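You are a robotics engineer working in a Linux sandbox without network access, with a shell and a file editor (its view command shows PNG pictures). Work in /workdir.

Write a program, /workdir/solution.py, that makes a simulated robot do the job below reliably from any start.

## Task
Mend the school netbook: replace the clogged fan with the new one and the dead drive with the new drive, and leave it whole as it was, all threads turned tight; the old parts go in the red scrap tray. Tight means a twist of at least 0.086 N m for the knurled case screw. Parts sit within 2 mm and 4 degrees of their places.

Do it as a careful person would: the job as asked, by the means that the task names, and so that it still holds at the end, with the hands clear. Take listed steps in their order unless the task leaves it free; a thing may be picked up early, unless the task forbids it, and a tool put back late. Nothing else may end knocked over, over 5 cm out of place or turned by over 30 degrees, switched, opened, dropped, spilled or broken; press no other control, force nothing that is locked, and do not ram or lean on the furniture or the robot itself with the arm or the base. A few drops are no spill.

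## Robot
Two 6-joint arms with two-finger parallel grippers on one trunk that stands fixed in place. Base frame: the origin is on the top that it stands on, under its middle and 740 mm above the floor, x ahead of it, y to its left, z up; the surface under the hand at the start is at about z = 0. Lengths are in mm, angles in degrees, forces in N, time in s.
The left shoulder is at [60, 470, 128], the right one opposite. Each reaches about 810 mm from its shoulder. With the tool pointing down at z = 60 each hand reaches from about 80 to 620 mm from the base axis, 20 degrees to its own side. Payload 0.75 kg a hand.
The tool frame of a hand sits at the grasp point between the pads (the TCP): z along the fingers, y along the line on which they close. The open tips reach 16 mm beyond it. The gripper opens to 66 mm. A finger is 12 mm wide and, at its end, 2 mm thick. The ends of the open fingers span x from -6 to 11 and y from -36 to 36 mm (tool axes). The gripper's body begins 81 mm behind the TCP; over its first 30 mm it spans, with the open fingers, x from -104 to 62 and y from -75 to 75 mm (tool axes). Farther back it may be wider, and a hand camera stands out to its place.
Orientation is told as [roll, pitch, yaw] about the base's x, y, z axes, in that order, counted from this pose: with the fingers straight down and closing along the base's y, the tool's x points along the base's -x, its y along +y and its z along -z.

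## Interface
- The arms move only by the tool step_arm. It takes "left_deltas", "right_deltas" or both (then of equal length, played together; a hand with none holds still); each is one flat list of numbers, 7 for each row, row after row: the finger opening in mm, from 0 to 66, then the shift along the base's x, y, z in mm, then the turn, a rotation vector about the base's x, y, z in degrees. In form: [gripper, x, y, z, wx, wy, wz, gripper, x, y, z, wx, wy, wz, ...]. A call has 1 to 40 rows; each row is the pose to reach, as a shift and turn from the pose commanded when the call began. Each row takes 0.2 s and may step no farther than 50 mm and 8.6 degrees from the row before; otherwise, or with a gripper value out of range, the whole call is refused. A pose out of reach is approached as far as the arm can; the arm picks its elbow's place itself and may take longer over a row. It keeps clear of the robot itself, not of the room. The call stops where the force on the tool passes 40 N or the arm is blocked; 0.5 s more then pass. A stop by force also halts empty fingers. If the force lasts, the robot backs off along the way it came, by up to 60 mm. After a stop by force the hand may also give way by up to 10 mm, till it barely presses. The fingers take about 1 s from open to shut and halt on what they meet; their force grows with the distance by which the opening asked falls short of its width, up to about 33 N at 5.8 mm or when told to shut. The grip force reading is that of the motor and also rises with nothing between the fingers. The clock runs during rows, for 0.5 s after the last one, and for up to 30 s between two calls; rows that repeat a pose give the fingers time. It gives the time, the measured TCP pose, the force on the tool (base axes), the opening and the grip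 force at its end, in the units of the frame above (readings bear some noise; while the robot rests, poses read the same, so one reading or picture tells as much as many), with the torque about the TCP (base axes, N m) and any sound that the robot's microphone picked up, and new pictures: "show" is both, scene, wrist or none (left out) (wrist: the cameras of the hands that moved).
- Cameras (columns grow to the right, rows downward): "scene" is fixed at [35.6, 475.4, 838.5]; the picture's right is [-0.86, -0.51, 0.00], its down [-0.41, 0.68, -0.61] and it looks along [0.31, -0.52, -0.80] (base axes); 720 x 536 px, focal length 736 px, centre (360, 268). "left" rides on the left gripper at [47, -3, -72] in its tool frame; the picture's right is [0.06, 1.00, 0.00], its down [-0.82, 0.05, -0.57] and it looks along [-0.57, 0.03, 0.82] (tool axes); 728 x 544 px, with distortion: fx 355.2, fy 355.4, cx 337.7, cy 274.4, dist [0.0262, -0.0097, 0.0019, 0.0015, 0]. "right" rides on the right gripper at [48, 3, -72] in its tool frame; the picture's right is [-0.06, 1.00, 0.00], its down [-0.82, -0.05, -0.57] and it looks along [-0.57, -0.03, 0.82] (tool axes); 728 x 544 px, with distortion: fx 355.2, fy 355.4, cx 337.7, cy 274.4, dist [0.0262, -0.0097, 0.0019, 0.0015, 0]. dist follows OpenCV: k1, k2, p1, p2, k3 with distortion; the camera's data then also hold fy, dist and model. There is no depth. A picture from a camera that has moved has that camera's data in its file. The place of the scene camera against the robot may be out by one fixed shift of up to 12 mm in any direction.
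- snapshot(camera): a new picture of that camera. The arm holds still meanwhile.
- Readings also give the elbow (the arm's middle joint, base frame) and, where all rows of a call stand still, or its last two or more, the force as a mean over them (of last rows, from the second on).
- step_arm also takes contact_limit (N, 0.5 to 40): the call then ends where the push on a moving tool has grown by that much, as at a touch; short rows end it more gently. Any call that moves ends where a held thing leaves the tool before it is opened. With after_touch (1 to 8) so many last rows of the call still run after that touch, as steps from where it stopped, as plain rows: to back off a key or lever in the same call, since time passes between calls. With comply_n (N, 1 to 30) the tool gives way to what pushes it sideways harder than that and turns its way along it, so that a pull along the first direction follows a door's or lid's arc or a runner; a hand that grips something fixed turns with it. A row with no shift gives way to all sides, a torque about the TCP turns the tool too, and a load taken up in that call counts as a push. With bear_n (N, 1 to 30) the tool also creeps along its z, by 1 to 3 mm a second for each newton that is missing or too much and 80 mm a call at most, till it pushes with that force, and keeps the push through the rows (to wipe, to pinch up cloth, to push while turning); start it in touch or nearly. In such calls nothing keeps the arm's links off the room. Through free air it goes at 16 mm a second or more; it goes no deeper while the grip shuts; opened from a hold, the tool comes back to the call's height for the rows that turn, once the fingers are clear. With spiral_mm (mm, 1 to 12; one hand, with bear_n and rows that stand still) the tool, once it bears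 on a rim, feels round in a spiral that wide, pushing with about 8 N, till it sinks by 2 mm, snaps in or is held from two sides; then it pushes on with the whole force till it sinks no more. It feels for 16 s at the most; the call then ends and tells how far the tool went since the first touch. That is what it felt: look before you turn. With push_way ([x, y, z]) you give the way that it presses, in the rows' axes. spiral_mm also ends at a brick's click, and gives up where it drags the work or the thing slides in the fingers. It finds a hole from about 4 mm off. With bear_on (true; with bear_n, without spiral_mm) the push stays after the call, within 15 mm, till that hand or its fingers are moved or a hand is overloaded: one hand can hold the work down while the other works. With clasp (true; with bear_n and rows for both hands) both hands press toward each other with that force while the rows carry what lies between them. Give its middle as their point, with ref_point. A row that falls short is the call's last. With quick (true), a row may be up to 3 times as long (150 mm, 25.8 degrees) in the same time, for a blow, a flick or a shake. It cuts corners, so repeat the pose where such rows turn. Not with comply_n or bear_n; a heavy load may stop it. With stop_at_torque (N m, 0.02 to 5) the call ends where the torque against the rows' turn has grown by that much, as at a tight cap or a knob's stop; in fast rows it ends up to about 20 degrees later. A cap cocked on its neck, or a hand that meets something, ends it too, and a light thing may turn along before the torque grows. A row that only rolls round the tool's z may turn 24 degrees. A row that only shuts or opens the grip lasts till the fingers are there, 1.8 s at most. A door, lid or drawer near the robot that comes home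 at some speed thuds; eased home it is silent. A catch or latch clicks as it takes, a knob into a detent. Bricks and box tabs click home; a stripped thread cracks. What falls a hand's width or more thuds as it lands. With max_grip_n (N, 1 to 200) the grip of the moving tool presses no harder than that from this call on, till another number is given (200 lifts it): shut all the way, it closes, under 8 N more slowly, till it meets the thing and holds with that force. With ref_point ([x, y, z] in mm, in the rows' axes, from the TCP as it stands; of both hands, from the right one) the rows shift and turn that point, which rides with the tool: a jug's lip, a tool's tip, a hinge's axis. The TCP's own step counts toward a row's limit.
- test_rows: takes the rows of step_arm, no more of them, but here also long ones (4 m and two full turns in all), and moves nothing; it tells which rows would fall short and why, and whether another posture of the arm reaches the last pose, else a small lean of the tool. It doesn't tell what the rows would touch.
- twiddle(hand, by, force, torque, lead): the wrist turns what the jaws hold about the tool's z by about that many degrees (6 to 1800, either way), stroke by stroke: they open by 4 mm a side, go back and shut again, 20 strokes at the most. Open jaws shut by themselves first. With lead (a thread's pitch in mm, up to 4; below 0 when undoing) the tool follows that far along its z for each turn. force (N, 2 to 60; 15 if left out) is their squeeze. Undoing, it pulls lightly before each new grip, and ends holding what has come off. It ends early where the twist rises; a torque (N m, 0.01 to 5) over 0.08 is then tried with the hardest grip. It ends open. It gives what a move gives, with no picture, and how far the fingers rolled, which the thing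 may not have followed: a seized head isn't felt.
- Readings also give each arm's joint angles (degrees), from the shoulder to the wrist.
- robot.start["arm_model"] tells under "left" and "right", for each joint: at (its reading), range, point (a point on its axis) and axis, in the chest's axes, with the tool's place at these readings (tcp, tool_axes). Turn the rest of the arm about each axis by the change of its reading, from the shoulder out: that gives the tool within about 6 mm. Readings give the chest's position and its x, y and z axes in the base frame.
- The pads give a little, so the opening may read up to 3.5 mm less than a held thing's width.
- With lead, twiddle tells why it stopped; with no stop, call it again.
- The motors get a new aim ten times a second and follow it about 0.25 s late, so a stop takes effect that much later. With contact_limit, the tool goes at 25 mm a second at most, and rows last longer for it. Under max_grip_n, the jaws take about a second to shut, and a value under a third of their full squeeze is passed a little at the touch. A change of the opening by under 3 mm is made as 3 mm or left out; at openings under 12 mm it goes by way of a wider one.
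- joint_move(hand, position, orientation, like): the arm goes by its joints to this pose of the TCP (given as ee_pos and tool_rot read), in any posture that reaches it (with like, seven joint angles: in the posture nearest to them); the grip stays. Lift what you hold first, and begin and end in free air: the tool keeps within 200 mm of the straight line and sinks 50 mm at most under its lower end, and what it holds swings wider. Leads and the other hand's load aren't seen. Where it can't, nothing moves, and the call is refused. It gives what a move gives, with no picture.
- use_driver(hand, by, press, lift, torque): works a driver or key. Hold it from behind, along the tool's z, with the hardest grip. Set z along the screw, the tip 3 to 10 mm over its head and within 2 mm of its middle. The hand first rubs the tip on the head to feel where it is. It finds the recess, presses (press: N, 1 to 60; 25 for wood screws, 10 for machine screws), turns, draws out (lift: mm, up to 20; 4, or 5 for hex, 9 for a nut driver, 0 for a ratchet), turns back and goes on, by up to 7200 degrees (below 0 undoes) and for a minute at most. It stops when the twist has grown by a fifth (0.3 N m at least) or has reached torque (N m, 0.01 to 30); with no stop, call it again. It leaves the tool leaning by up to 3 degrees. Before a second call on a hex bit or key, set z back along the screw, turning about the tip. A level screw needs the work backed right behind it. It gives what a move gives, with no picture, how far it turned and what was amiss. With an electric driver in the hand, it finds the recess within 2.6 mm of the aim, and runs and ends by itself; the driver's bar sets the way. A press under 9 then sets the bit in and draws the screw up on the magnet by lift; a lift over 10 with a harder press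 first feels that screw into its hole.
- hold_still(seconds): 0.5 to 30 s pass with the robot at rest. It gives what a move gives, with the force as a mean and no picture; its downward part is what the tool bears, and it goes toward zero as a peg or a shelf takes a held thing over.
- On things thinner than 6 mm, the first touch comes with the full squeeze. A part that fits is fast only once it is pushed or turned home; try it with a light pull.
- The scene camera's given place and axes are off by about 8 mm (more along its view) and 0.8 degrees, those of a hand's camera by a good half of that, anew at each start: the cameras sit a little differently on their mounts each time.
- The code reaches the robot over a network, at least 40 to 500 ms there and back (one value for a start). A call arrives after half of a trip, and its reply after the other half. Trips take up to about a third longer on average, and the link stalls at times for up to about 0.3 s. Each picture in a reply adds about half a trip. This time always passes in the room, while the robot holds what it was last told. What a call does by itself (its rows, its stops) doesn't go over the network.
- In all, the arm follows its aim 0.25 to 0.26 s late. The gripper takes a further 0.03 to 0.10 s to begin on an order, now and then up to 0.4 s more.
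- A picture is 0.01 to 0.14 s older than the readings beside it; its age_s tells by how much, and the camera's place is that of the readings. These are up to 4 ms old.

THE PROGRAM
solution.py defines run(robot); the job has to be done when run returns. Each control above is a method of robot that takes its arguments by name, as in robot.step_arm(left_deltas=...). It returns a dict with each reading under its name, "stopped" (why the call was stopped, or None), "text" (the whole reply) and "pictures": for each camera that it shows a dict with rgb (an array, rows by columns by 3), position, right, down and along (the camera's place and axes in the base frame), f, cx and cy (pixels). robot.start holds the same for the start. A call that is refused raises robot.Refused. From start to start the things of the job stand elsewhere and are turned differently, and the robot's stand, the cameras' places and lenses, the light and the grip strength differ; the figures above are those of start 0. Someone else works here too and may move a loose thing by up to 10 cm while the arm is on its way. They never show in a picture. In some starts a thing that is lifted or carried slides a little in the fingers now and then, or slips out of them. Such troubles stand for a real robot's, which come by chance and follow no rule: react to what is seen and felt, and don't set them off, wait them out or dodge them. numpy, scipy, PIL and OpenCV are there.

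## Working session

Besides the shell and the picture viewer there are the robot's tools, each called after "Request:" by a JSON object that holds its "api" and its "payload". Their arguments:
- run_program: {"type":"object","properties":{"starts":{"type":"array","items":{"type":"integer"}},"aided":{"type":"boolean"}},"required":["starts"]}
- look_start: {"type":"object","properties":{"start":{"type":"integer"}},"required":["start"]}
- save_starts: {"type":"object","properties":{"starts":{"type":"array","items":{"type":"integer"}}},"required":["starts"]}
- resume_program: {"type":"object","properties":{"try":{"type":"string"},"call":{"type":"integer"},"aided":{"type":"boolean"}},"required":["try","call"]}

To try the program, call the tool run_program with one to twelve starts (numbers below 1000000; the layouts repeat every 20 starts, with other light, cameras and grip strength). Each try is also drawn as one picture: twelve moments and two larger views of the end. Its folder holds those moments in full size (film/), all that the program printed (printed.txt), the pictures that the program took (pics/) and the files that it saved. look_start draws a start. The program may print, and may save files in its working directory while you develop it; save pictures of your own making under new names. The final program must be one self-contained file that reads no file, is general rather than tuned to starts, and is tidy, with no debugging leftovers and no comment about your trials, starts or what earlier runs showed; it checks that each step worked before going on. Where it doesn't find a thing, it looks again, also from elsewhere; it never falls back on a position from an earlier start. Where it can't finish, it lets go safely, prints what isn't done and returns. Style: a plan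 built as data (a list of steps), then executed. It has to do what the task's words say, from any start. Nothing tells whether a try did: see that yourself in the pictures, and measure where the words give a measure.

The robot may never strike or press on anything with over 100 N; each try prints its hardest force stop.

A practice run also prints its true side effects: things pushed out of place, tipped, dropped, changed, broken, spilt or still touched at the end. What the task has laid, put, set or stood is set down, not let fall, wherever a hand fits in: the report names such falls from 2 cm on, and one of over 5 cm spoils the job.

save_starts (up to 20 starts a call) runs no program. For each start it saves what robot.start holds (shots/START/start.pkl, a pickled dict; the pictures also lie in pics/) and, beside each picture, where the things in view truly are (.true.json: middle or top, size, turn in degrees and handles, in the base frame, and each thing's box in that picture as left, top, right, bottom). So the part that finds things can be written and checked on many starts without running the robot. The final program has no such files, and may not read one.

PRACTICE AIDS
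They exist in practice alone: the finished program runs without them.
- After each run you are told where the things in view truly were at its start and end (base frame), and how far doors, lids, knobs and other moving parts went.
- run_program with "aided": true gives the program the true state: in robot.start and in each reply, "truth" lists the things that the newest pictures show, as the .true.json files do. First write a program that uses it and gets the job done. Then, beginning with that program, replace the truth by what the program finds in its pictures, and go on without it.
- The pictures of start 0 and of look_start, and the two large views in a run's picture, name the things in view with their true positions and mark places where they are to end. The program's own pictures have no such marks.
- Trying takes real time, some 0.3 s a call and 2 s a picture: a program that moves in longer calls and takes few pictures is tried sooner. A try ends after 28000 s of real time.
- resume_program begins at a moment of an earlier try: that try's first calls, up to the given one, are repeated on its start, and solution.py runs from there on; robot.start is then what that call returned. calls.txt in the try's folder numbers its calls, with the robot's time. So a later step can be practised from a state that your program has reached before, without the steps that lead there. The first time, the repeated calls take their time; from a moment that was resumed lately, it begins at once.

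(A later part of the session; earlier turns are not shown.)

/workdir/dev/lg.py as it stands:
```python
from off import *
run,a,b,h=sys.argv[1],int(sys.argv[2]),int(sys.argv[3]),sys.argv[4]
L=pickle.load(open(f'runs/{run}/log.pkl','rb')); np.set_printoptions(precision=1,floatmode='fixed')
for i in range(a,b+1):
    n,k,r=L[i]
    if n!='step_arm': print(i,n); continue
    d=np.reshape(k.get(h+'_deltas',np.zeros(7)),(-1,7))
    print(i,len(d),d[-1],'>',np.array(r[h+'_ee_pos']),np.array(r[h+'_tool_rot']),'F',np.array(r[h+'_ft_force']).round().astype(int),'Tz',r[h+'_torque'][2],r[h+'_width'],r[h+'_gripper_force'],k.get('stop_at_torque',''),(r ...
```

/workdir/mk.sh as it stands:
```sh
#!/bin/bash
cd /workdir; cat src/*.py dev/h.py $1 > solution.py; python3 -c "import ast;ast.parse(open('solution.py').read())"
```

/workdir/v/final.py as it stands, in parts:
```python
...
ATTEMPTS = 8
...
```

View /workdir/v/a.png

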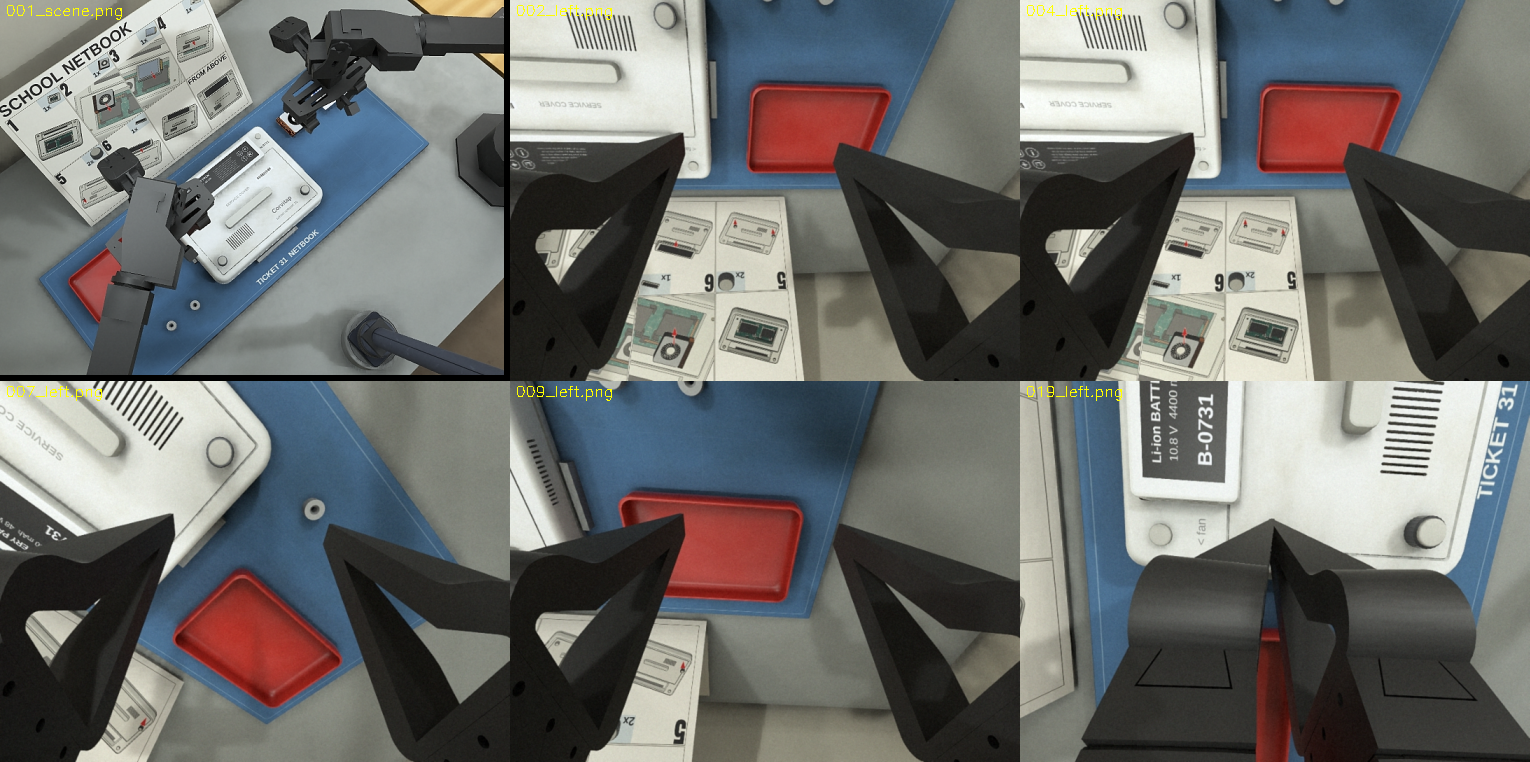

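```bash
cd /workdir && cat > dev/e1.py <<'E'
PLAN=PLAN[:4]; ATTEMPTS=2
E
./mk.sh dev/e1.py; cat dev/off.py; cat dev/lib.py; cat src/20_vision.py
```

```text
import os,time; os.environ['PARTS']='10,20,30,40,50,60,70,80'
import lib
from lib import *
def note(*a): pass
lib.note=note
def load(path):
    d=pickle.load(open('/workdir/runs/'+path,'rb')); b=Bench.__new__(Bench); b.robot=None
    b.hands={k:Hand.__new__(Hand) for k in d['hands']}; b.things=things(); b.netbook=b.things['netbook']; known={**b.things,**b.hands}; b.working=None
    def full(v):
        if isinstance(v,tuple) and len(v)==2 and isinstance(v[0],str): return known[v[1]] if v[0]=='ref' else Site(*v[1])
        return v
    b.__dict__.update({a:full(x) for a,x in d['extra'].items()})
    for k,v in d['hands'].items():
        h=b.hands[k]; h.__dict__.update({a:full(x) for a,x in v.items()}); h.arm=Arm.__new__(Arm); h.arm.__dict__.update(v['arm'])
    for k,v in d['things'].items(): b.things[k].__dict__.update({a:full(x) for a,x in v.items()})
    return b
import glob, json, pickle, sys, os
from PIL import Image
def _load(names):
    for f in sorted(glob.glob('/workdir/src/*.py')):
        if any(os.path.basename(f).startswith(n) for n in names): exec(compile(open(f).read(),f,'exec'),globals())
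_load(os.environ.get('PARTS','10,20,30').split(','))
def loadpic(path):
    d=json.load(open(path[:-4]+'.json')); d['rgb']=np.array(Image.open(path).convert('RGB')); return d
def overlay(view,items,scale=2):
    im=cv2.resize(view.rgb,None,fx=scale,fy=scale,interpolation=cv2.INTER_CUBIC).copy()
    for outline,at,good in items:
        loc=moved(at,outline[:,:3]); px=(view.project(loc)+0.5)*scale-0.5
        g=np.zeros(len(outline),bool)
        if good is not None: g[good]=True
        for p,ok,z in zip(px,g,loc[:,2]):
            if z>10: cv2.circle(im,(int(round(p[0]*16)),int(round(p[1]*16))),20,(0,255,0) if ok else (255,0,255),-1,cv2.LINE_AA,4)
    return im
def grid(ims,out,cols=2):
    h=max(i.shape[0] for i in ims);w=max(i.shape[1] for i in ims)
    W=np.zeros((h*((len(ims)+cols-1)//cols),w*cols,3),np.uint8)
    for k,im in enumerate(ims): W[(k//cols)*h:(k//cols)*h+im.shape[0],(k%cols)*w:(k%cols)*w+im.shape[1]]=im
    Image.fromarray(W).save(out)
def darkmask(view):
    g=cv2.GaussianBlur(view.rgb.max(-1),(0,0),1.5); m=(g<62).astype(np.uint8)
    m=cv2.morphologyEx(m,cv2.MORPH_OPEN,np.ones((5,5),np.uint8))
    n,lab=cv2.connectedComponents(m); keep=set(lab[-2,:])|set(lab[280:,1])|set(lab[280:,-2]); keep.discard(0)
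    return cv2.dilate(np.isin(lab,list(keep)).astype(np.uint8),np.ones((7,7),np.uint8))
def ortho(view,cam,x0,x1,y0,y1,z,res=0.25,step=10):
    xs=np.arange(x1,x0,-res); ys=np.arange(y1,y0,-res)
    sm=view.smooth; view.smooth=view.rgb.astype(np.float32)
    im,ok=view.plan(cam,xs,ys,z); view.smooth=sm
    return np.clip(im,0,255).astype(np.uint8),ok
def ticks(im,x0,x1,y0,y1,res,step=10):
    im=np.ascontiguousarray(im)
    for x in np.arange(np.ceil(x0/step)*step,x1,step):
        r=int(round((x1-x)/res)); cv2.putText(im,f'{x:.0f}',(8,r+4),0,0.38,(255,255,0),1)
        for y in np.arange(np.ceil(y0/step)*step,y1,step):
            c=int(round((y1-y)/res)); cv2.drawMarker(im,(c,r),(255,0,255),cv2.MARKER_CROSS,5)
    for y in np.arange(np.ceil(y0/step)*step,y1,step):
        c=int(round((y1-y)/res)); cv2.putText(im,f'{y:.0f}',(c-12,12),0,0.38,(255,255,0),1)
    return im
np.set_printoptions(precision=2,suppress=True,linewidth=170)
def shot(s):
    p=dict(s['pic'])
    if p['rgb'].ndim<3: p['rgb']=cv2.imdecode(p['rgb'],1)
    return p
def offline(s):
    """bench and view as they were at a saved shot"""
    b=Bench.__new__(Bench); b.things=things(); b.netbook=b.things['netbook']
    class H: pass
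    b.hands={}
    for k,at in s['hands'].items(): h=H(); h.at=at; h.name=k; h.load=None; h.width=66; b.hands[k]=h
    b.netbook.place=s['things']['netbook']
    for k,t in b.things.items():
        if k in s['things'] and k!='netbook': t.put(s['things'][k],{**b.things,**b.hands}.get(s['holders'][k]))
    v=View(shot(s)); v.hidden=finger_mask(v,inv(s['mount']),s['width']); v.hand=b.hands[s['h']]; v.camera=s['cam']
    return b,v


# ---------------------------------------------------------------- fitting outlines to pictures
# An outline is an array with a row for each sample: point, tangent, kind, slack in mm.
# Seen from above, what the kind names lies on the left of the tangent.

LIGHT, DARK, KNURL, BLUE, RED, GROOVE, STRIPE, ANY = range(8)


def line(a, b, kind, slack=0.1, step=3.0):
    a, b = np.array(a, float), np.array(b, float)
    length = np.linalg.norm(b - a)
    count = max(1, int(length / step))
    rows = np.empty((count, 8))
    rows[:, :3] = a + np.outer((np.arange(count) + 0.5) / count, b - a)
    rows[:, 3:] = [*(b - a) / length, kind, slack]
    return rows


def box(x0, x1, y0, y1, z, kind, slack=0.1, step=3.0, corner=1.0, sides="nrfl"):
    """A level rectangle with the kind inside; its sides are near, right, far and left."""
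    ends = {"n": ((x0, y1 - corner), (x0, y0 + corner)), "r": ((x0 + corner, y0), (x1 - corner, y0)),
            "f": ((x1, y0 + corner), (x1, y1 - corner)), "l": ((x1 - corner, y1), (x0 + corner, y1))}
    return np.vstack([line((*ends[s][0], z), (*ends[s][1], z), kind, slack, step) for s in sides])


def ring(x, y, z, radius, kind, slack=0.1, count=20):
    angle = np.arange(count) * 2 * np.pi / count
    c, s, one = np.cos(angle), np.sin(angle), np.ones(count)
    return np.c_[x + radius * c, y + radius * s, z * one, -s, c, 0 * one, kind * one, slack * one]


def placed(a, outline):
    return np.c_[moved(a, outline[:, :3]), outline[:, 3:6] @ a[:3, :3].T, outline[:, 6:]]


class View:
    """One picture, with its lens and a mask of what hides the work."""

    def __init__(self, picture):
        self.rgb = np.asarray(picture["rgb"])[..., :3]
        self.focal = np.array([picture["f"], picture.get("fy", picture["f"])], float)
        self.centre = np.array([picture["cx"], picture["cy"]], float) - 0.5
        self.dist = np.array(picture.get("dist", np.zeros(5)), float)
        self.told = pose(picture["position"], Rotation.from_matrix(
            np.c_[picture["right"], picture["down"], picture["along"]]).as_matrix())
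        self.smooth = cv2.GaussianBlur(self.rgb.astype(np.float32), (0, 0), 0.6)
        self.hidden = np.zeros(self.rgb.shape[:2], np.uint8)

    def project(self, points):
        xy = points[..., :2] / np.maximum(points[..., 2:], 1.0)
        xy = np.clip(xy, -1.8, 1.8)
        x, y = xy[..., 0], xy[..., 1]
        k1, k2, p1, p2, k3 = self.dist
        r2 = x * x + y * y
        radial = 1 + r2 * (k1 + r2 * (k2 + r2 * k3))
        bent = np.stack([x * radial + 2 * p1 * x * y + p2 * (r2 + 2 * x * x),
                         y * radial + p1 * (r2 + 2 * y * y) + 2 * p2 * x * y], -1)
        return bent * self.focal + self.centre

    def sample(self, pixels, image=None):
        pixels = pixels.astype(np.float32)
        return cv2.remap(self.smooth if image is None else image, pixels[..., 0], pixels[..., 1],
                         cv2.INTER_LINEAR, borderMode=cv2.BORDER_REPLICATE)

    def clear(self, pixels):
        rows, cols = self.hidden.shape
        u, v = np.rint(pixels[..., 0]).astype(int), np.rint(pixels[..., 1]).astype(int)
        inside = (u > 1) & (u < cols - 2) & (v > 1) & (v < rows - 2)
        return inside & (self.hidden[np.clip(v, 0, rows - 1), np.clip(u, 0, cols - 1)] == 0)

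    def plan(self, camera, xs, ys, z):
        """The level plane at height z, resampled on a grid; and where it is seen."""
        grid = np.stack(np.meshgrid(xs, ys, [z], indexing="ij"), -1)[:, :, 0]
        local = moved(inv(camera), grid)
        pixels = self.project(local)
        return self.sample(pixels), self.clear(pixels) & (local[..., 2] > 10)


def across(view, outline, at):
    """Where the samples show, their left-hand normals, and how these pixels move with a twist."""
    points = outline[:, :3]
    local = moved(at, points)
    pixels = view.project(local)
    slope = np.stack([(view.project(local + 0.05 * axis) - pixels) / 0.05 for axis in at[:3, :3].T], -1)
    tangent = np.einsum("nij,nj->ni", slope, outline[:, 3:6])
    tangent /= np.linalg.norm(tangent, axis=1, keepdims=True) + 1e-9
    normal = np.c_[tangent[:, 1], -tangent[:, 0]]
    shift = np.einsum("ni,nij->nj", normal, slope)
    usable = (local[:, 2] > 15) & (np.abs(local[:, :2]).max(1) < 1.3 * local[:, 2]) & view.clear(pixels)
    return pixels, normal, np.c_[shift, np.cross(points, shift) * np.pi / 180], usable


def paled(rgb):
    """Brightness in which the blue board counts as a light ground."""
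    return rgb.mean(-1) + 1.2 * np.maximum(rgb[..., 2] - rgb[..., 0], 0)


def responses(view, kinds, pixels, normal, reach):
    """How much each spot along each normal looks like the sample's kind of edge, and its weight in linear light."""
    pad = 5
    offsets = np.arange(-reach - pad, reach + pad + 1)
    spots = pixels[:, None] + offsets[None, :, None] * normal[:, None]
    along = np.c_[normal[:, 1], -normal[:, 0]][:, None]
    rgb = sum(view.sample(spots + k * along) for k in (-2, -1, 0, 1, 2)) / 5
    grey = rgb.mean(-1)
    level = gaussian_filter1d(grey, 2.5, axis=1) + 25
    red, green, blue = rgb.transpose(2, 0, 1)
    channel = np.select([kinds[:, None] == k for k in (DARK, KNURL, BLUE, RED)],
                        [-grey, -paled(rgb), blue - red, 0.7 * (red - green)], grey)
    result = gaussian_filter1d(channel, 0.8, axis=1, order=1) / level
    bend = gaussian_filter1d(grey, 1.1, axis=1, order=2) / level
    slope = gaussian_filter1d(grey, 1.1, axis=1, order=1) / level
    result[kinds == GROOVE] = (2 * bend - 0.7 * np.abs(slope))[kinds == GROOVE]
    result[kinds == STRIPE] = (-4 * bend - 1.4 * np.abs(slope))[kinds == STRIPE]
    result[kinds == ANY] = np.abs(result[kinds == ANY])
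    clear = maximum_filter1d((~view.clear(spots)).astype(np.uint8), 5, axis=1) == 0
    level *= (gaussian_filter1d(grey, 0.8, axis=1) / 100 + 0.1) ** np.where(kinds <= DARK, 0.55, 0)[:, None]
    return np.where(clear, result, 0)[:, pad:-pad], clear[:, pad:-pad], level[:, pad:-pad]


def search(view, outline, at, cov, rng):
    """The twist, within the given spread, that lays the outline on the most edges."""
    pixels, normal, jacobian, usable = across(view, outline, at)
    usable = np.flatnonzero(usable)
    if len(usable) < 6:
        return np.zeros(6)
    usable = usable[np.linspace(0, len(usable) - 1, min(len(usable), 260)).astype(int)]
    root = np.linalg.cholesky(cov + 1e-9 * np.eye(6))
    moves = jacobian[usable] @ root
    width = np.median(np.linalg.norm(moves, axis=1))
    reach = int(np.clip(3.5 * width + 4, 6, 110))
    strength, clear, _ = responses(view, outline[usable, 6], pixels[usable], normal[usable], reach)
    peaks = np.where(strength >= maximum_filter1d(strength, 3, axis=1), np.clip(strength / 0.06, 0, 1), 0)
    offsets = np.arange(-reach, reach + 1)
    distance2 = (offsets[:, None] - offsets[None]) ** 2.0
    index = np.arange(len(usable))
    guesses, blur = rng.standard_normal((2500, 6)) * 1.1, max(width / 3, 1.2)
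    guesses[0] = 0
    scale = np.linalg.inv(np.eye(6) + moves.T @ moves / len(usable) / blur ** 2)
    while True:
        field = (peaks[:, None, :] * np.exp(-distance2 / (2 * blur ** 2)).astype(np.float32)).max(-1)
        field = np.where(clear, field, 0.3)
        landed = np.clip(np.rint(guesses @ moves.T).astype(int) + reach, 0, 2 * reach)
        score = field[index, landed].mean(1) - 0.004 * (guesses ** 2).sum(1)
        best = guesses[np.argsort(-score)[:40]]
        if blur <= 1.2:
            return root @ best[0]
        blur = max(blur * 0.7, 1.19)
        scale = np.linalg.inv(4 * np.eye(6) + 6 * moves.T @ moves / len(usable) / blur ** 2)
        guesses = np.vstack([best, np.repeat(best, 40, 0)
                             + rng.standard_normal((1600, 6)) @ np.linalg.cholesky(scale).T])


def matches(view, outline, at, reach):
    """Offsets of the nearest fitting edges, their Jacobians and deviations; and how many could show."""
    pixels, normal, jacobian, usable = across(view, outline, at)
    index = np.flatnonzero(usable)
    if not len(index):
        return index, np.zeros(0), np.zeros((0, 6)), np.zeros(0), 0
    strength, clear, level = responses(view, outline[index, 6], pixels[index], normal[index], reach + 1)
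    before, here, after = strength[:, :-2], strength[:, 1:-1], strength[:, 2:]
    offsets = np.arange(-reach, reach + 1)
    peak = (here >= before) & (here > after) & (here > 0.018) & clear[:, :-2] & clear[:, 2:]
    best = np.argmax(peak * np.sqrt(np.abs(here)) * np.exp(-0.5 * (offsets / (0.6 * reach)) ** 2), axis=1)
    rows = np.arange(len(index))
    a, b, c = (np.log(np.maximum(strength * level, 0.05))[rows, best + k] for k in range(3))
    found = peak[rows, best]
    offset = offsets[best] + np.clip(0.5 * (a - c) / np.minimum(a - 2 * b + c, -1e-9), -1.2, 1.2)
    per_mm = np.linalg.norm(jacobian[index, :3], axis=1)
    faint = 0.012 / np.maximum(here[rows, best], 0.01)
    deviation = np.sqrt(0.25 ** 2 + faint ** 2 + (outline[index, 7] * per_mm) ** 2)
    return index[found], offset[found], jacobian[index[found]], deviation[found], int(clear[:, reach + 1].sum())


class Fit:
    """An outline laid on a picture: its pose in the camera's frame, and how well it is known."""

    def __init__(self, view, outline, guess, cov):
        rng = np.random.default_rng(0)
        self.at, self.samples = guess, len(outline)
        for share in (1.0, 0.09):
            self.at = self.at @ from_twist(search(view, outline, self.at, cov * share, rng))
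        prior = np.linalg.inv(cov + 1e-9 * np.eye(6))
        for reach in (6, 4, 3, 3):
            index, offset, jacobian, deviation, self.shown = matches(view, outline, self.at, reach)
            step, away = np.zeros(6), to_twist(inv(guess) @ self.at)
            for soften in (reach / 2, reach / 3, 1, 1):
                misfit = (offset - jacobian @ step) / deviation
                weight = 1 / (1 + (misfit / (1.5 * soften)) ** 2) ** 2 / deviation ** 2 / 5
                self.information = jacobian.T @ (weight[:, None] * jacobian)
                step = np.linalg.solve(self.information + prior, jacobian.T @ (weight * offset) - prior @ away)
            self.at = self.at @ from_twist(step)
        self.agreeing = index[np.abs(offset - jacobian @ step) < 2.5 * deviation]
        self.share = len(self.agreeing) / max(self.shown, 1)

    def merit(self):
        return len(self.agreeing) * self.share


def candidates(view, camera, outline, centre, radius, lies, count=5, cell=2.0):
    """The poses around a centre, each turned as one of the lies, at which the outline meets the most edges."""
    outline = outline[~np.isin(outline[:, 6], (GROOVE, STRIPE))]
    outline = outline[np.linspace(0, len(outline) - 1, min(len(outline), 110)).astype(int)]
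    top = np.array([0, 0, np.median(outline[:, 2])])
    sight = centre + top - camera[:3, 3]
    flatten = np.array([[1, 0, -sight[0] / sight[2]], [0, 1, -sight[1] / sight[2]]])
    shapes = [((outline[:, :3] - top) @ (flatten @ lie).T / cell, outline[:, 3:6] @ (flatten @ lie).T) for lie in lies]
    border, half = int(np.abs([points for points, _ in shapes]).max()) + 2, int(radius / cell)
    steps = np.arange(-half - border, half + border + 1) * cell
    rgb, seen = view.plan(camera, centre[0] + steps, centre[1] + steps, centre[2] + top[2])
    seen = cv2.erode(seen.astype(np.uint8), np.ones((5, 5), np.uint8))
    red, green, blue = cv2.GaussianBlur(rgb, (0, 0), 1.0).transpose(2, 0, 1)
    grey = (red + green + blue) / 3
    slopes = {}
    for kind, channel in ((LIGHT, grey), (DARK, -grey), (ANY, grey), (BLUE, blue - red), (RED, red - green)):
        slope = np.array(np.gradient(channel)) / (grey + 25)
        slopes[kind] = slope * seen / (np.hypot(*slope) + 0.04)
    size, found = 2 * half + 1, []
    for lie, (points, tangents) in zip(lies, shapes):
        score = np.zeros((size, size), np.float32)
        tangents = tangents / (np.linalg.norm(tangents, axis=1, keepdims=True) + 1e-9)
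        for (i, j), (tx, ty), kind in zip(border + np.rint(points).astype(int), tangents.tolist(), outline[:, 6]):
            along_x, along_y = slopes[int(kind)][:, i:i + size, j:j + size]
            response = tx * along_y - ty * along_x
            score += np.abs(response) - 0.2 if kind == ANY else response
        for _ in range(2):
            i, j = np.unravel_index(np.argmax(score), score.shape)
            offset = ((i - half) * cell, (j - half) * cell, 0)
            found.append((-score[i, j], pose(centre + top + offset, lie) @ pose(-top)))
            score[max(i - 6, 0):i + 7, max(j - 6, 0):j + 7] = -np.inf
    best = []
    for _, at in sorted(found, key=itemgetter(0)):
        if len(best) < count and all(np.abs(difference(at, other)).max() > 12 for other in best):
            best.append(at)
    return best
```

Request:
{"api": "run_program", "payload": {"starts": [200,210], "aided": true}}

```text
start 200: the program ran to its end; ended at 84 s after 60 calls; force stops 2, the hardest at 44 N; side effects: none; picture: runs/047_start200/film.png
truly, at the start (base frame, mm): new fan middle [410.0, -195.0, 25.0], turned -90.0 degrees; new drive middle [410.0, -300.0, 24.0], turned -90.0 degrees; service cover middle [322.0, 5.0, 54.0], turned -90.0 degrees; knurled case screw middle [277.0, 108.0, 52.0], turned -90.0 degrees; knurled case screw middle [277.0, -98.0, 52.0], turned -90.0 degrees; long-life battery middle [407.0, 5.0, 47.0], turned -90.0 degrees; clogged fan middle [320.0, 55.0, 41.0], turned -90.0 degrees; scrap tray top [390.0, 265.0, 16.0], turned -90.0 degrees; red scrap tray middle [390.0, 265.0, 23.0], turned -90.0 degrees; school netbook middle [345.0, 5.0, 33.0], turned -90.0 degrees; blue work board middle [340.0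, 5.0, 11.0], turned -90.0 degrees; netbook leaflet middle [604.0, 41.0, 133.0], turned -90.0 degrees
truly, at the end (base frame, mm): new fan middle [410.0, -195.0, 25.0], turned -90.0 degrees; new drive middle [410.0, -300.0, 24.0], turned -90.0 degrees; service cover middle [321.0, 5.0, 54.0], turned -90.0 degrees; knurled case screw middle [277.0, 108.0, 52.0], turned -90.0 degrees; knurled case screw middle [277.0, -98.0, 52.0], turned -90.0 degrees; long-life battery middle [407.0, 5.0, 47.0], turned -90.0 degrees; clogged fan middle [320.0, 55.0, 41.0], turned -90.0 degrees; red scrap tray middle [390.0, 265.0, 23.0], turned -90.0 degrees; school netbook middle [345.0, 5.0, 33.0], turned -90.0 degrees; blue work board middle [340.0, 5.0, 11.0], turned -90.0 degrees; netbook leaflet middle [604.0, 41.0, 133.0], turned -90.0 degrees
take the battery out: the left hand doesn't get down on the netbook
take the battery out: the left hand doesn't get down on the netbook
Not done: take the battery out; undo the right screw; undo the left screw

start 210: the program ran to its end; ended at 411 s after 208 calls; force stops 0; side effects: none; picture: runs/047_start210/film.png
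truly, at the start (base frame, mm): new fan middle [410.0, -245.0, 25.0], turned -90.0 degrees; new drive middle [410.0, -350.0, 24.0], turned -90.0 degrees; service cover middle [322.0, -45.0, 54.0], turned -90.0 degrees; knurled case screw middle [277.0, 58.0, 52.0], turned -90.0 degrees; knurled case screw middle [277.0, -148.0, 52.0], turned -90.0 degrees; long-life battery middle [407.0, -45.0, 47.0], turned -90.0 degrees; clogged fan middle [320.0, 5.0, 41.0], turned -90.0 degrees; scrap tray top [390.0, 215.0, 16.0], turned -90.0 degrees; school netbook middle [345.0, -45.0, 33.0], turned -90.0 degrees; blue work board middle [340.0, -45.0, 11.0], turned -90.0 degrees; red scrap tray middle [390.0, 215.0, 23.0], turned -90.0 degrees; netbook leaflet middle [607.0, -31.0, 133.0], turned -89.0 degrees
truly, at the end (base frame, mm): new fan middle [410.0, -245.0, 25.0], turned -90.0 degrees; new drive middle [410.0, -350.0, 24.0], turned -90.0 degrees; service cover middle [321.0, -44.0, 54.0], turned -90.0 degrees; knurled case screw middle [277.0, 59.0, 52.0], turned -90.0 degrees; knurled case screw middle [277.0, -147.0, 56.0], turned 51.0 degrees; long-life battery middle [116.0, -167.0, 15.0], turned -70.0 degrees; clogged fan middle [320.0, 6.0, 41.0], turned -90.0 degrees; scrap tray top [390.0, 215.0, 16.0], turned -90.0 degrees; red scrap tray middle [390.0, 215.0, 23.0], turned -90.0 degrees; school netbook middle [345.0, -44.0, 33.0], turned -90.0 degrees; blue work board middle [340.0, -45.0, 11.0], turned -90.0 degrees; netbook leaflet middle [607.0, -31.0, 133.0], turned -89.0 degrees
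undo the left screw: the left screw isn't seen
undo the left screw: the left screw isn't found
Not done: undo the left screw
```

```bash
cd /workdir && cat runs/047_start200/notes.txt | cut -c1-200; python3 dev/lg.py 047_start200 14 34 left | cut -c1-210; echo; cat runs/047_start210/notes.txt | cut -c1-200
```

```text
== 0 find the work call 0 t=0.0
[1] board scene 0.85 820 [344.6   4.9   8.1  -0.2   0.3  -0.1]
[2] board left 0.96 302 [328.8  -2.7  -1.0  -3.6   3.8   0.3]
[3] board right 0.95 341 [348.7  -0.1   1.5  -0.5  -2.0   1.4]
== 1 take the battery out call 13 t=16.2
   jump #6 2.1
   !! [31] None stopped in row 2 (left hand): the force on the tool passed its limit at 44 N (the readings
     drag -12.3/3 -12.2/4
[33] touch L0.0 [ -1.7   2.0 -10.2   0.8   0.5  -0.7]
>> take the battery out: the left hand doesn't get down on the netbook
   !! [55] None stopped in row 2 (left hand): the force on the tool passed its limit at 41 N (the readings
     drag -12.4/-8
[55] touch L0.0 [ -1.6   2.1 -10.4   0.4   0.1  -0.1]
>> take the battery out: the left hand doesn't get down on the netbook
== 2 empty the left hand call 58 t=81.3
== 3 empty the right hand call 58 t=81.3
== 4 take the hands away call 58 t=81.3
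>> Not done: take the battery out; undo the right screw; undo the left screw
14 2 [0.0 0.0 0.0 0.0 0.0 0.0 0.0] > [306.1 296.5 158.4] [-4.3  2.1  1.5] F [ 3 -3  0] Tz 0.09 0.0 25.7  
15 19 [   0.0   62.3 -181.1  -49.6  -17.9   26.4   88.6] > [368.3 121.0 104.8] [ 2.7 27.8 94.2] F [-6  6  0] Tz -0.15 0.0 26.1  
16 snapshot
17 7 [  0.0  -0.5 -22.6 -35.9   0.1  -0.3  -0.3] > [367.7  97.5  73.5] [ 2.6 27.8 94.3] F [-7  8  4] Tz -0.02 0.0 26.5  
18 2 [ 0.0 -1.2  4.0 -5.9  0.3 -0.4  0.4] > [368.7  96.6  73.4] [ 1.8 28.4 94.1] F [ 2 -1  9] Tz -0.04 0.0 26.0  
19 2 [ 0.0 -1.3  3.0 -5.5  1.3  0.9  0.2] > [368.7  96.5  73.3] [ 1.8 28.3 94.4] F [-2  2  9] Tz -0.06 0.0 25.4  
20 2 [ 0.0  0.8  4.2 -4.9  0.7  0.4 -1.1] > [368.7  96.5  73.2] [ 1.7 28.1 93.9] F [-1 -2 12] Tz 0.15 0.0 25.8  
21 2 [ 0.0 -0.4  2.9 -4.6  0.7  0.9 -0.4] > [368.8  96.5  73.1] [ 1.9 28.2 93.2] F [-3 -1 14] Tz 0.13 0.0 25.5  
22 2 [ 0.0 -1.0  2.8 -3.2  0.5  0.1  1.0] > [368.8  96.4  73.1] [ 2.1 28.1 93.7] F [ 1 -4 16] Tz -0.13 0.0 25.8  
23 2 [ 0.0 -1.7  3.2 -4.0  0.6  0.1  0.5] > [368.6  96.7  72.9] [ 1.6 28.1 93.9] F [  6 -10  18] Tz -0.11 0.0 26.3  
24 2 [ 0.0 -0.4  2.8 -5.1  0.7  0.6 -0.9] > [368.8  96.7  72.7] [ 1.5 28.1 93.8] F [-2 -5 19] Tz 0.15 0.0 25.3  
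25 2 [ 0.0 -0.7  2.9 -4.2  0.6  1.0 -0.2] > [368.8  96.6  72.7] [ 1.9 27.9 93.7] F [-5 -5 22] Tz 0.19 0.0 26.0  
26 2 [ 0.0 -1.1  2.8 -3.0  0.5  0.2  1.1] > [368.8  96.7  72.6] [ 2.3 27.8 94.5] F [  5 -11  28] Tz -0.14 0.0 25.8  
27 2 [ 0.0 -1.7  2.9 -3.6  0.5 -0.2 -0.1] > [368.7  96.8  72.5] [ 1.9 28.0 94.5] F [  8 -12  29] Tz -0.08 0.0 25.7  
28 2 [ 0.0 -0.2  3.1 -5.3  0.7  0.5 -1.2] > [368.7  97.0  72.4] [ 1.4 28.0 93.6] F [-1 -8 27] Tz 0.34 0.0 25.5  
29 2 [ 0.0 -0.7  2.5 -3.9  0.3  1.2 -0.1] > [368.4  97.5  72.3] [ 1.4 27.9 92.9] F [-4 -8 29] Tz 0.24 0.0 25.8  
30 2 [ 0.0 -1.2  3.0 -3.6  0.5  0.4  1.6] > [368.4  97.6  72.2] [ 2.3 27.8 94.8] F [  1 -12  35] Tz 0.01 0.0 26.1  
31 2 [ 0.0 -1.3  2.2 -3.1  0.3 -0.5 -0.5] > [369.1  98.5  73.4] [ 2.0 28.0 94.4] F [-1  1  3] Tz 0.04 0.2 0.4  stopped in row 2 (left hand): the force 
32 3 [  0.0  -3.7   3.3 -12.2   0.8   1.0  -0.4] > [369.3  98.5  73.1] [ 2.0 28.2 94.3] F [ 3 -1 10] Tz -0.03 0.0 0.1  
33 2 [ 0.0 -1.4  1.7 -3.0  0.3  0.3 -0.1] > [369.4  98.7  73.0] [ 2.0 28.5 94.7] F [ 3 -2 13] Tz -0.04 0.0 0.1  
34 3 [ 0.0  5.4 -4.8 14.8 -1.6 -1.3  0.7] > [369.4  98.7  73.3] [ 2.0 28.6 94.8] F [-2  2  2] Tz -0.04 0.0 0.0  

== 0 find the work call 0 t=0.0
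[1] board scene 0.79 774 [329.1 -45.2  11.1  -0.0   0.8  -0.3]
[2] board left 0.99 303 [353.8 -30.7  -5.6   3.3  -2.1   3.0]
[3] board right 0.99 374 [327.3 -50.3   3.4  -0.5   1.1   3.4]
   no fix #1
== 1 take the battery out call 13 t=14.8
   no fix #6
     drag -3.9/-1 -0.6/-2 0.3/-2
[20] touch L0.0 [ 1.2 -0.1  2.3 -0.0 -0.0 -0.1]
[21] grip R65.9 battery [62.6 -0.1 32.0 -0.0 -0.0 -0.0] T[62,0,47]y0t0 (90, 3, (0, 0, 0)) 0.2
[33] gripped R53.6 battery [62.3  0.3 32.1 -0.1  0.3  0.1] T[62,1,47]y0t0 [-0.6 -0.3 -0.3  0.0 -0.0 -0.0] [ 0.3 -0.2 -0.2  0.2 -0.2 -0.1]
   !! [40] pop 
     drag 20.8/2 20.7/7 18.9/8 15.1/4 12.2/2 10.5/3 7.0/-2 1.8/-4 1.4/-2 1.1/-0 -1.1/-1
[44] lifted R53.6 battery [61.6 -0.9 54.2 -0.5  0.5 -0.0] T[62,-1,69]y0t1 [ 0.6  1.1 -1.1  0.4 -0.3  0.2]
[45] in hand R53.6 battery [62.1 -0.8 54.2 -0.3  0.5 -0.1] T[62,-1,69]y0t1 87 87 87 93 [ 0.0  0.3 -0.1  0.2 -0.0 -0.1]
[50] in hand R53.6 battery [-228.1 -126.1   11.7   -0.2    0.1   19.9] T[-229,-125,28]y20t0 92 92 92 93 [-0.0  0.0 -0.0  0.0  0.0 -0.0]
     drag -0.5/-3 -0.5/-0 -0.8/1 -0.6/1 -0.5/2
[56] down R53.6 battery [-228.5 -123.1   -1.0    0.6    0.2   19.8] T[-229,-122,15]y20t0 [ 0.5 -1.8  1.0 -0.5 -0.3  0.2]
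[60] let go R65.7 battery [-228.6 -123.5   -0.9   -0.1    0.0   19.9] T[-229,-122,15]y20t0 [-0.1  1.4 -0.9 -0.0  0.0 -0.1]
== 2 undo the right screw call 60 t=81.1
[67] on screw R29.5 right screw [ -68.0 -103.0   42.0   -0.0    0.0    0.0] T[-69,-102,52]y0t0 [ 0.8 -0.4 -1.2  0.0  0.2 -0.3]
[69] loose R16.2 right screw [ -68.0 -103.0   42.6   -0.0    0.0    0.0] T[-69,-102,52]y-74t0 [-0.5  0.8  0.4 -0.2  0.1  0.1]
     drag
[77] on screw R30.2 right screw [ -68.0 -102.9   42.6   -0.0    0.0    0.0] T[-69,-102,52]y-73t0 [-0.5  0.1  1.8 -0.4  0.8 -0.5]
[79] loose R16.4 right screw [ -68.0 -102.9   43.3   -0.0    0.0    0.0] T[-68,-102,53]y216t0 [ 0.2  0.1  0.2 -0.0  0.0 -0.6]
     drag
[88] on screw R30.4 right screw [ -68.0 -102.9   43.3   -0.0    0.0    0.0] T[-68,-102,53]y216t0 [ 0.4  1.4  1.7  0.3  0.3 -1.0]
[90] loose R16.2 right screw [ -68.0 -102.9   43.9   -0.0    0.0    0.0] T[-68,-102,53]y143t0 [-0.2  1.2  0.3  0.2 -0.0 -0.1]
     drag
[94] on screw R30.2 right screw [ -68.0 -102.8   43.9   -0.0    0.0   -0.1] T[-68,-102,53]y143t0 [-0.5 -0.7  0.6  0.2  0.8 -1.3]
[96] loose R16.2 right screw [ -68.0 -102.8   44.6   -0.0    0.0   -0.1] T[-68,-102,54]y74t0 [-0.5  1.4  0.7  0.2 -0.0  0.2]
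     drag
[102] on screw R30.2 right screw [ -67.9 -102.7   44.6   -0.0    0.0   -0.1] T[-68,-102,54]y74t0 [-1.0 -1.7  1.9 -0.3  0.9 -0.9]
[104] loose R16.5 right screw [ -67.9 -102.7   45.2   -0.0    0.0   -0.1] T[-68,-102,55]y2t0 [-0.5  1.4  0.2 -0.5  0.1 -0.4]
     drag
[111] on screw R30.5 right screw [ -67.9 -102.7   45.2   -0.0    0.0   -0.0] T[-68,-102,55]y2t0 [ 0.6  3.1  4.3 -0.0  0.7 -0.3]
[113] loose R16.2 right screw [ -67.9 -102.7   45.9   -0.0    0.0   -0.0] T[-68,-102,55]y-73t0 [-0.4  1.7  0.4  0.4  0.1 -1.0]
     drag
[122] on screw R30.2 right screw [ -67.9 -102.7   45.9   -0.0    0.0   -0.1] T[-68,-102,55]y-73t0 [-0.2 -1.7 -0.6  0.8  0.2 -1.3]
[124] loose R16.4 right screw [ -67.9 -102.7   46.5   -0.0    0.0   -0.1] T[-68,-102,56]y215t0 [-0.3  0.7  0.3  0.1 -0.0 -0.2]
     drag
[134] on screw R30.4 right screw [ -67.8 -102.7   46.5   -0.0    0.0   -0.1] T[-68,-102,56]y215t0 [-2.2 -0.1  1.5 -0.0  0.7 -0.6]
[136] loose R16.2 right screw [ -67.8 -102.7   46.8   -0.0    0.0   -0.1] T[-68,-102,56]y141t1 [ 0.1 -0.2  0.2 -0.2  0.1 -0.4]
     drag
[140] rise R30.2 right screw [ -67.8 -102.7   46.8   -0.0    0.0    0.1] T[-68,-102,56]y141t0 4.7
== 3 undo the left screw call 140 t=202.5
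   no fix #24
>> undo the left screw: the left screw isn't seen
   no fix #25
   no fix #26
[150] found L65.9 left screw [ -37.1   58.9   57.0    1.6 -123.3 -129.8] T[-68,104,52]y0t0
   no fix #27
   no fix #28
   no fix #29
   no fix #30
[164] found R65.9 left screw [-68.5  99.4  46.2  -5.4  -0.1  -0.0] T[-68,104,52]y0t0
   no fix #32
   no fix #33
   no fix #34
   no fix #35
   no fix #37
   no fix #39
   no fix #40
   no fix #41
[196] found R65.9 left screw [  73.3 -162.7   23.8  104.0    0.4    0.4] T[-68,-102,56]y141t0
>> undo the left screw: the left screw isn't found
== 4 empty the left hand call 206 t=402.5
== 5 empty the right hand call 206 t=402.5
== 6 take the hands away call 206 t=402.5
>> Not done: undo the left screw
```

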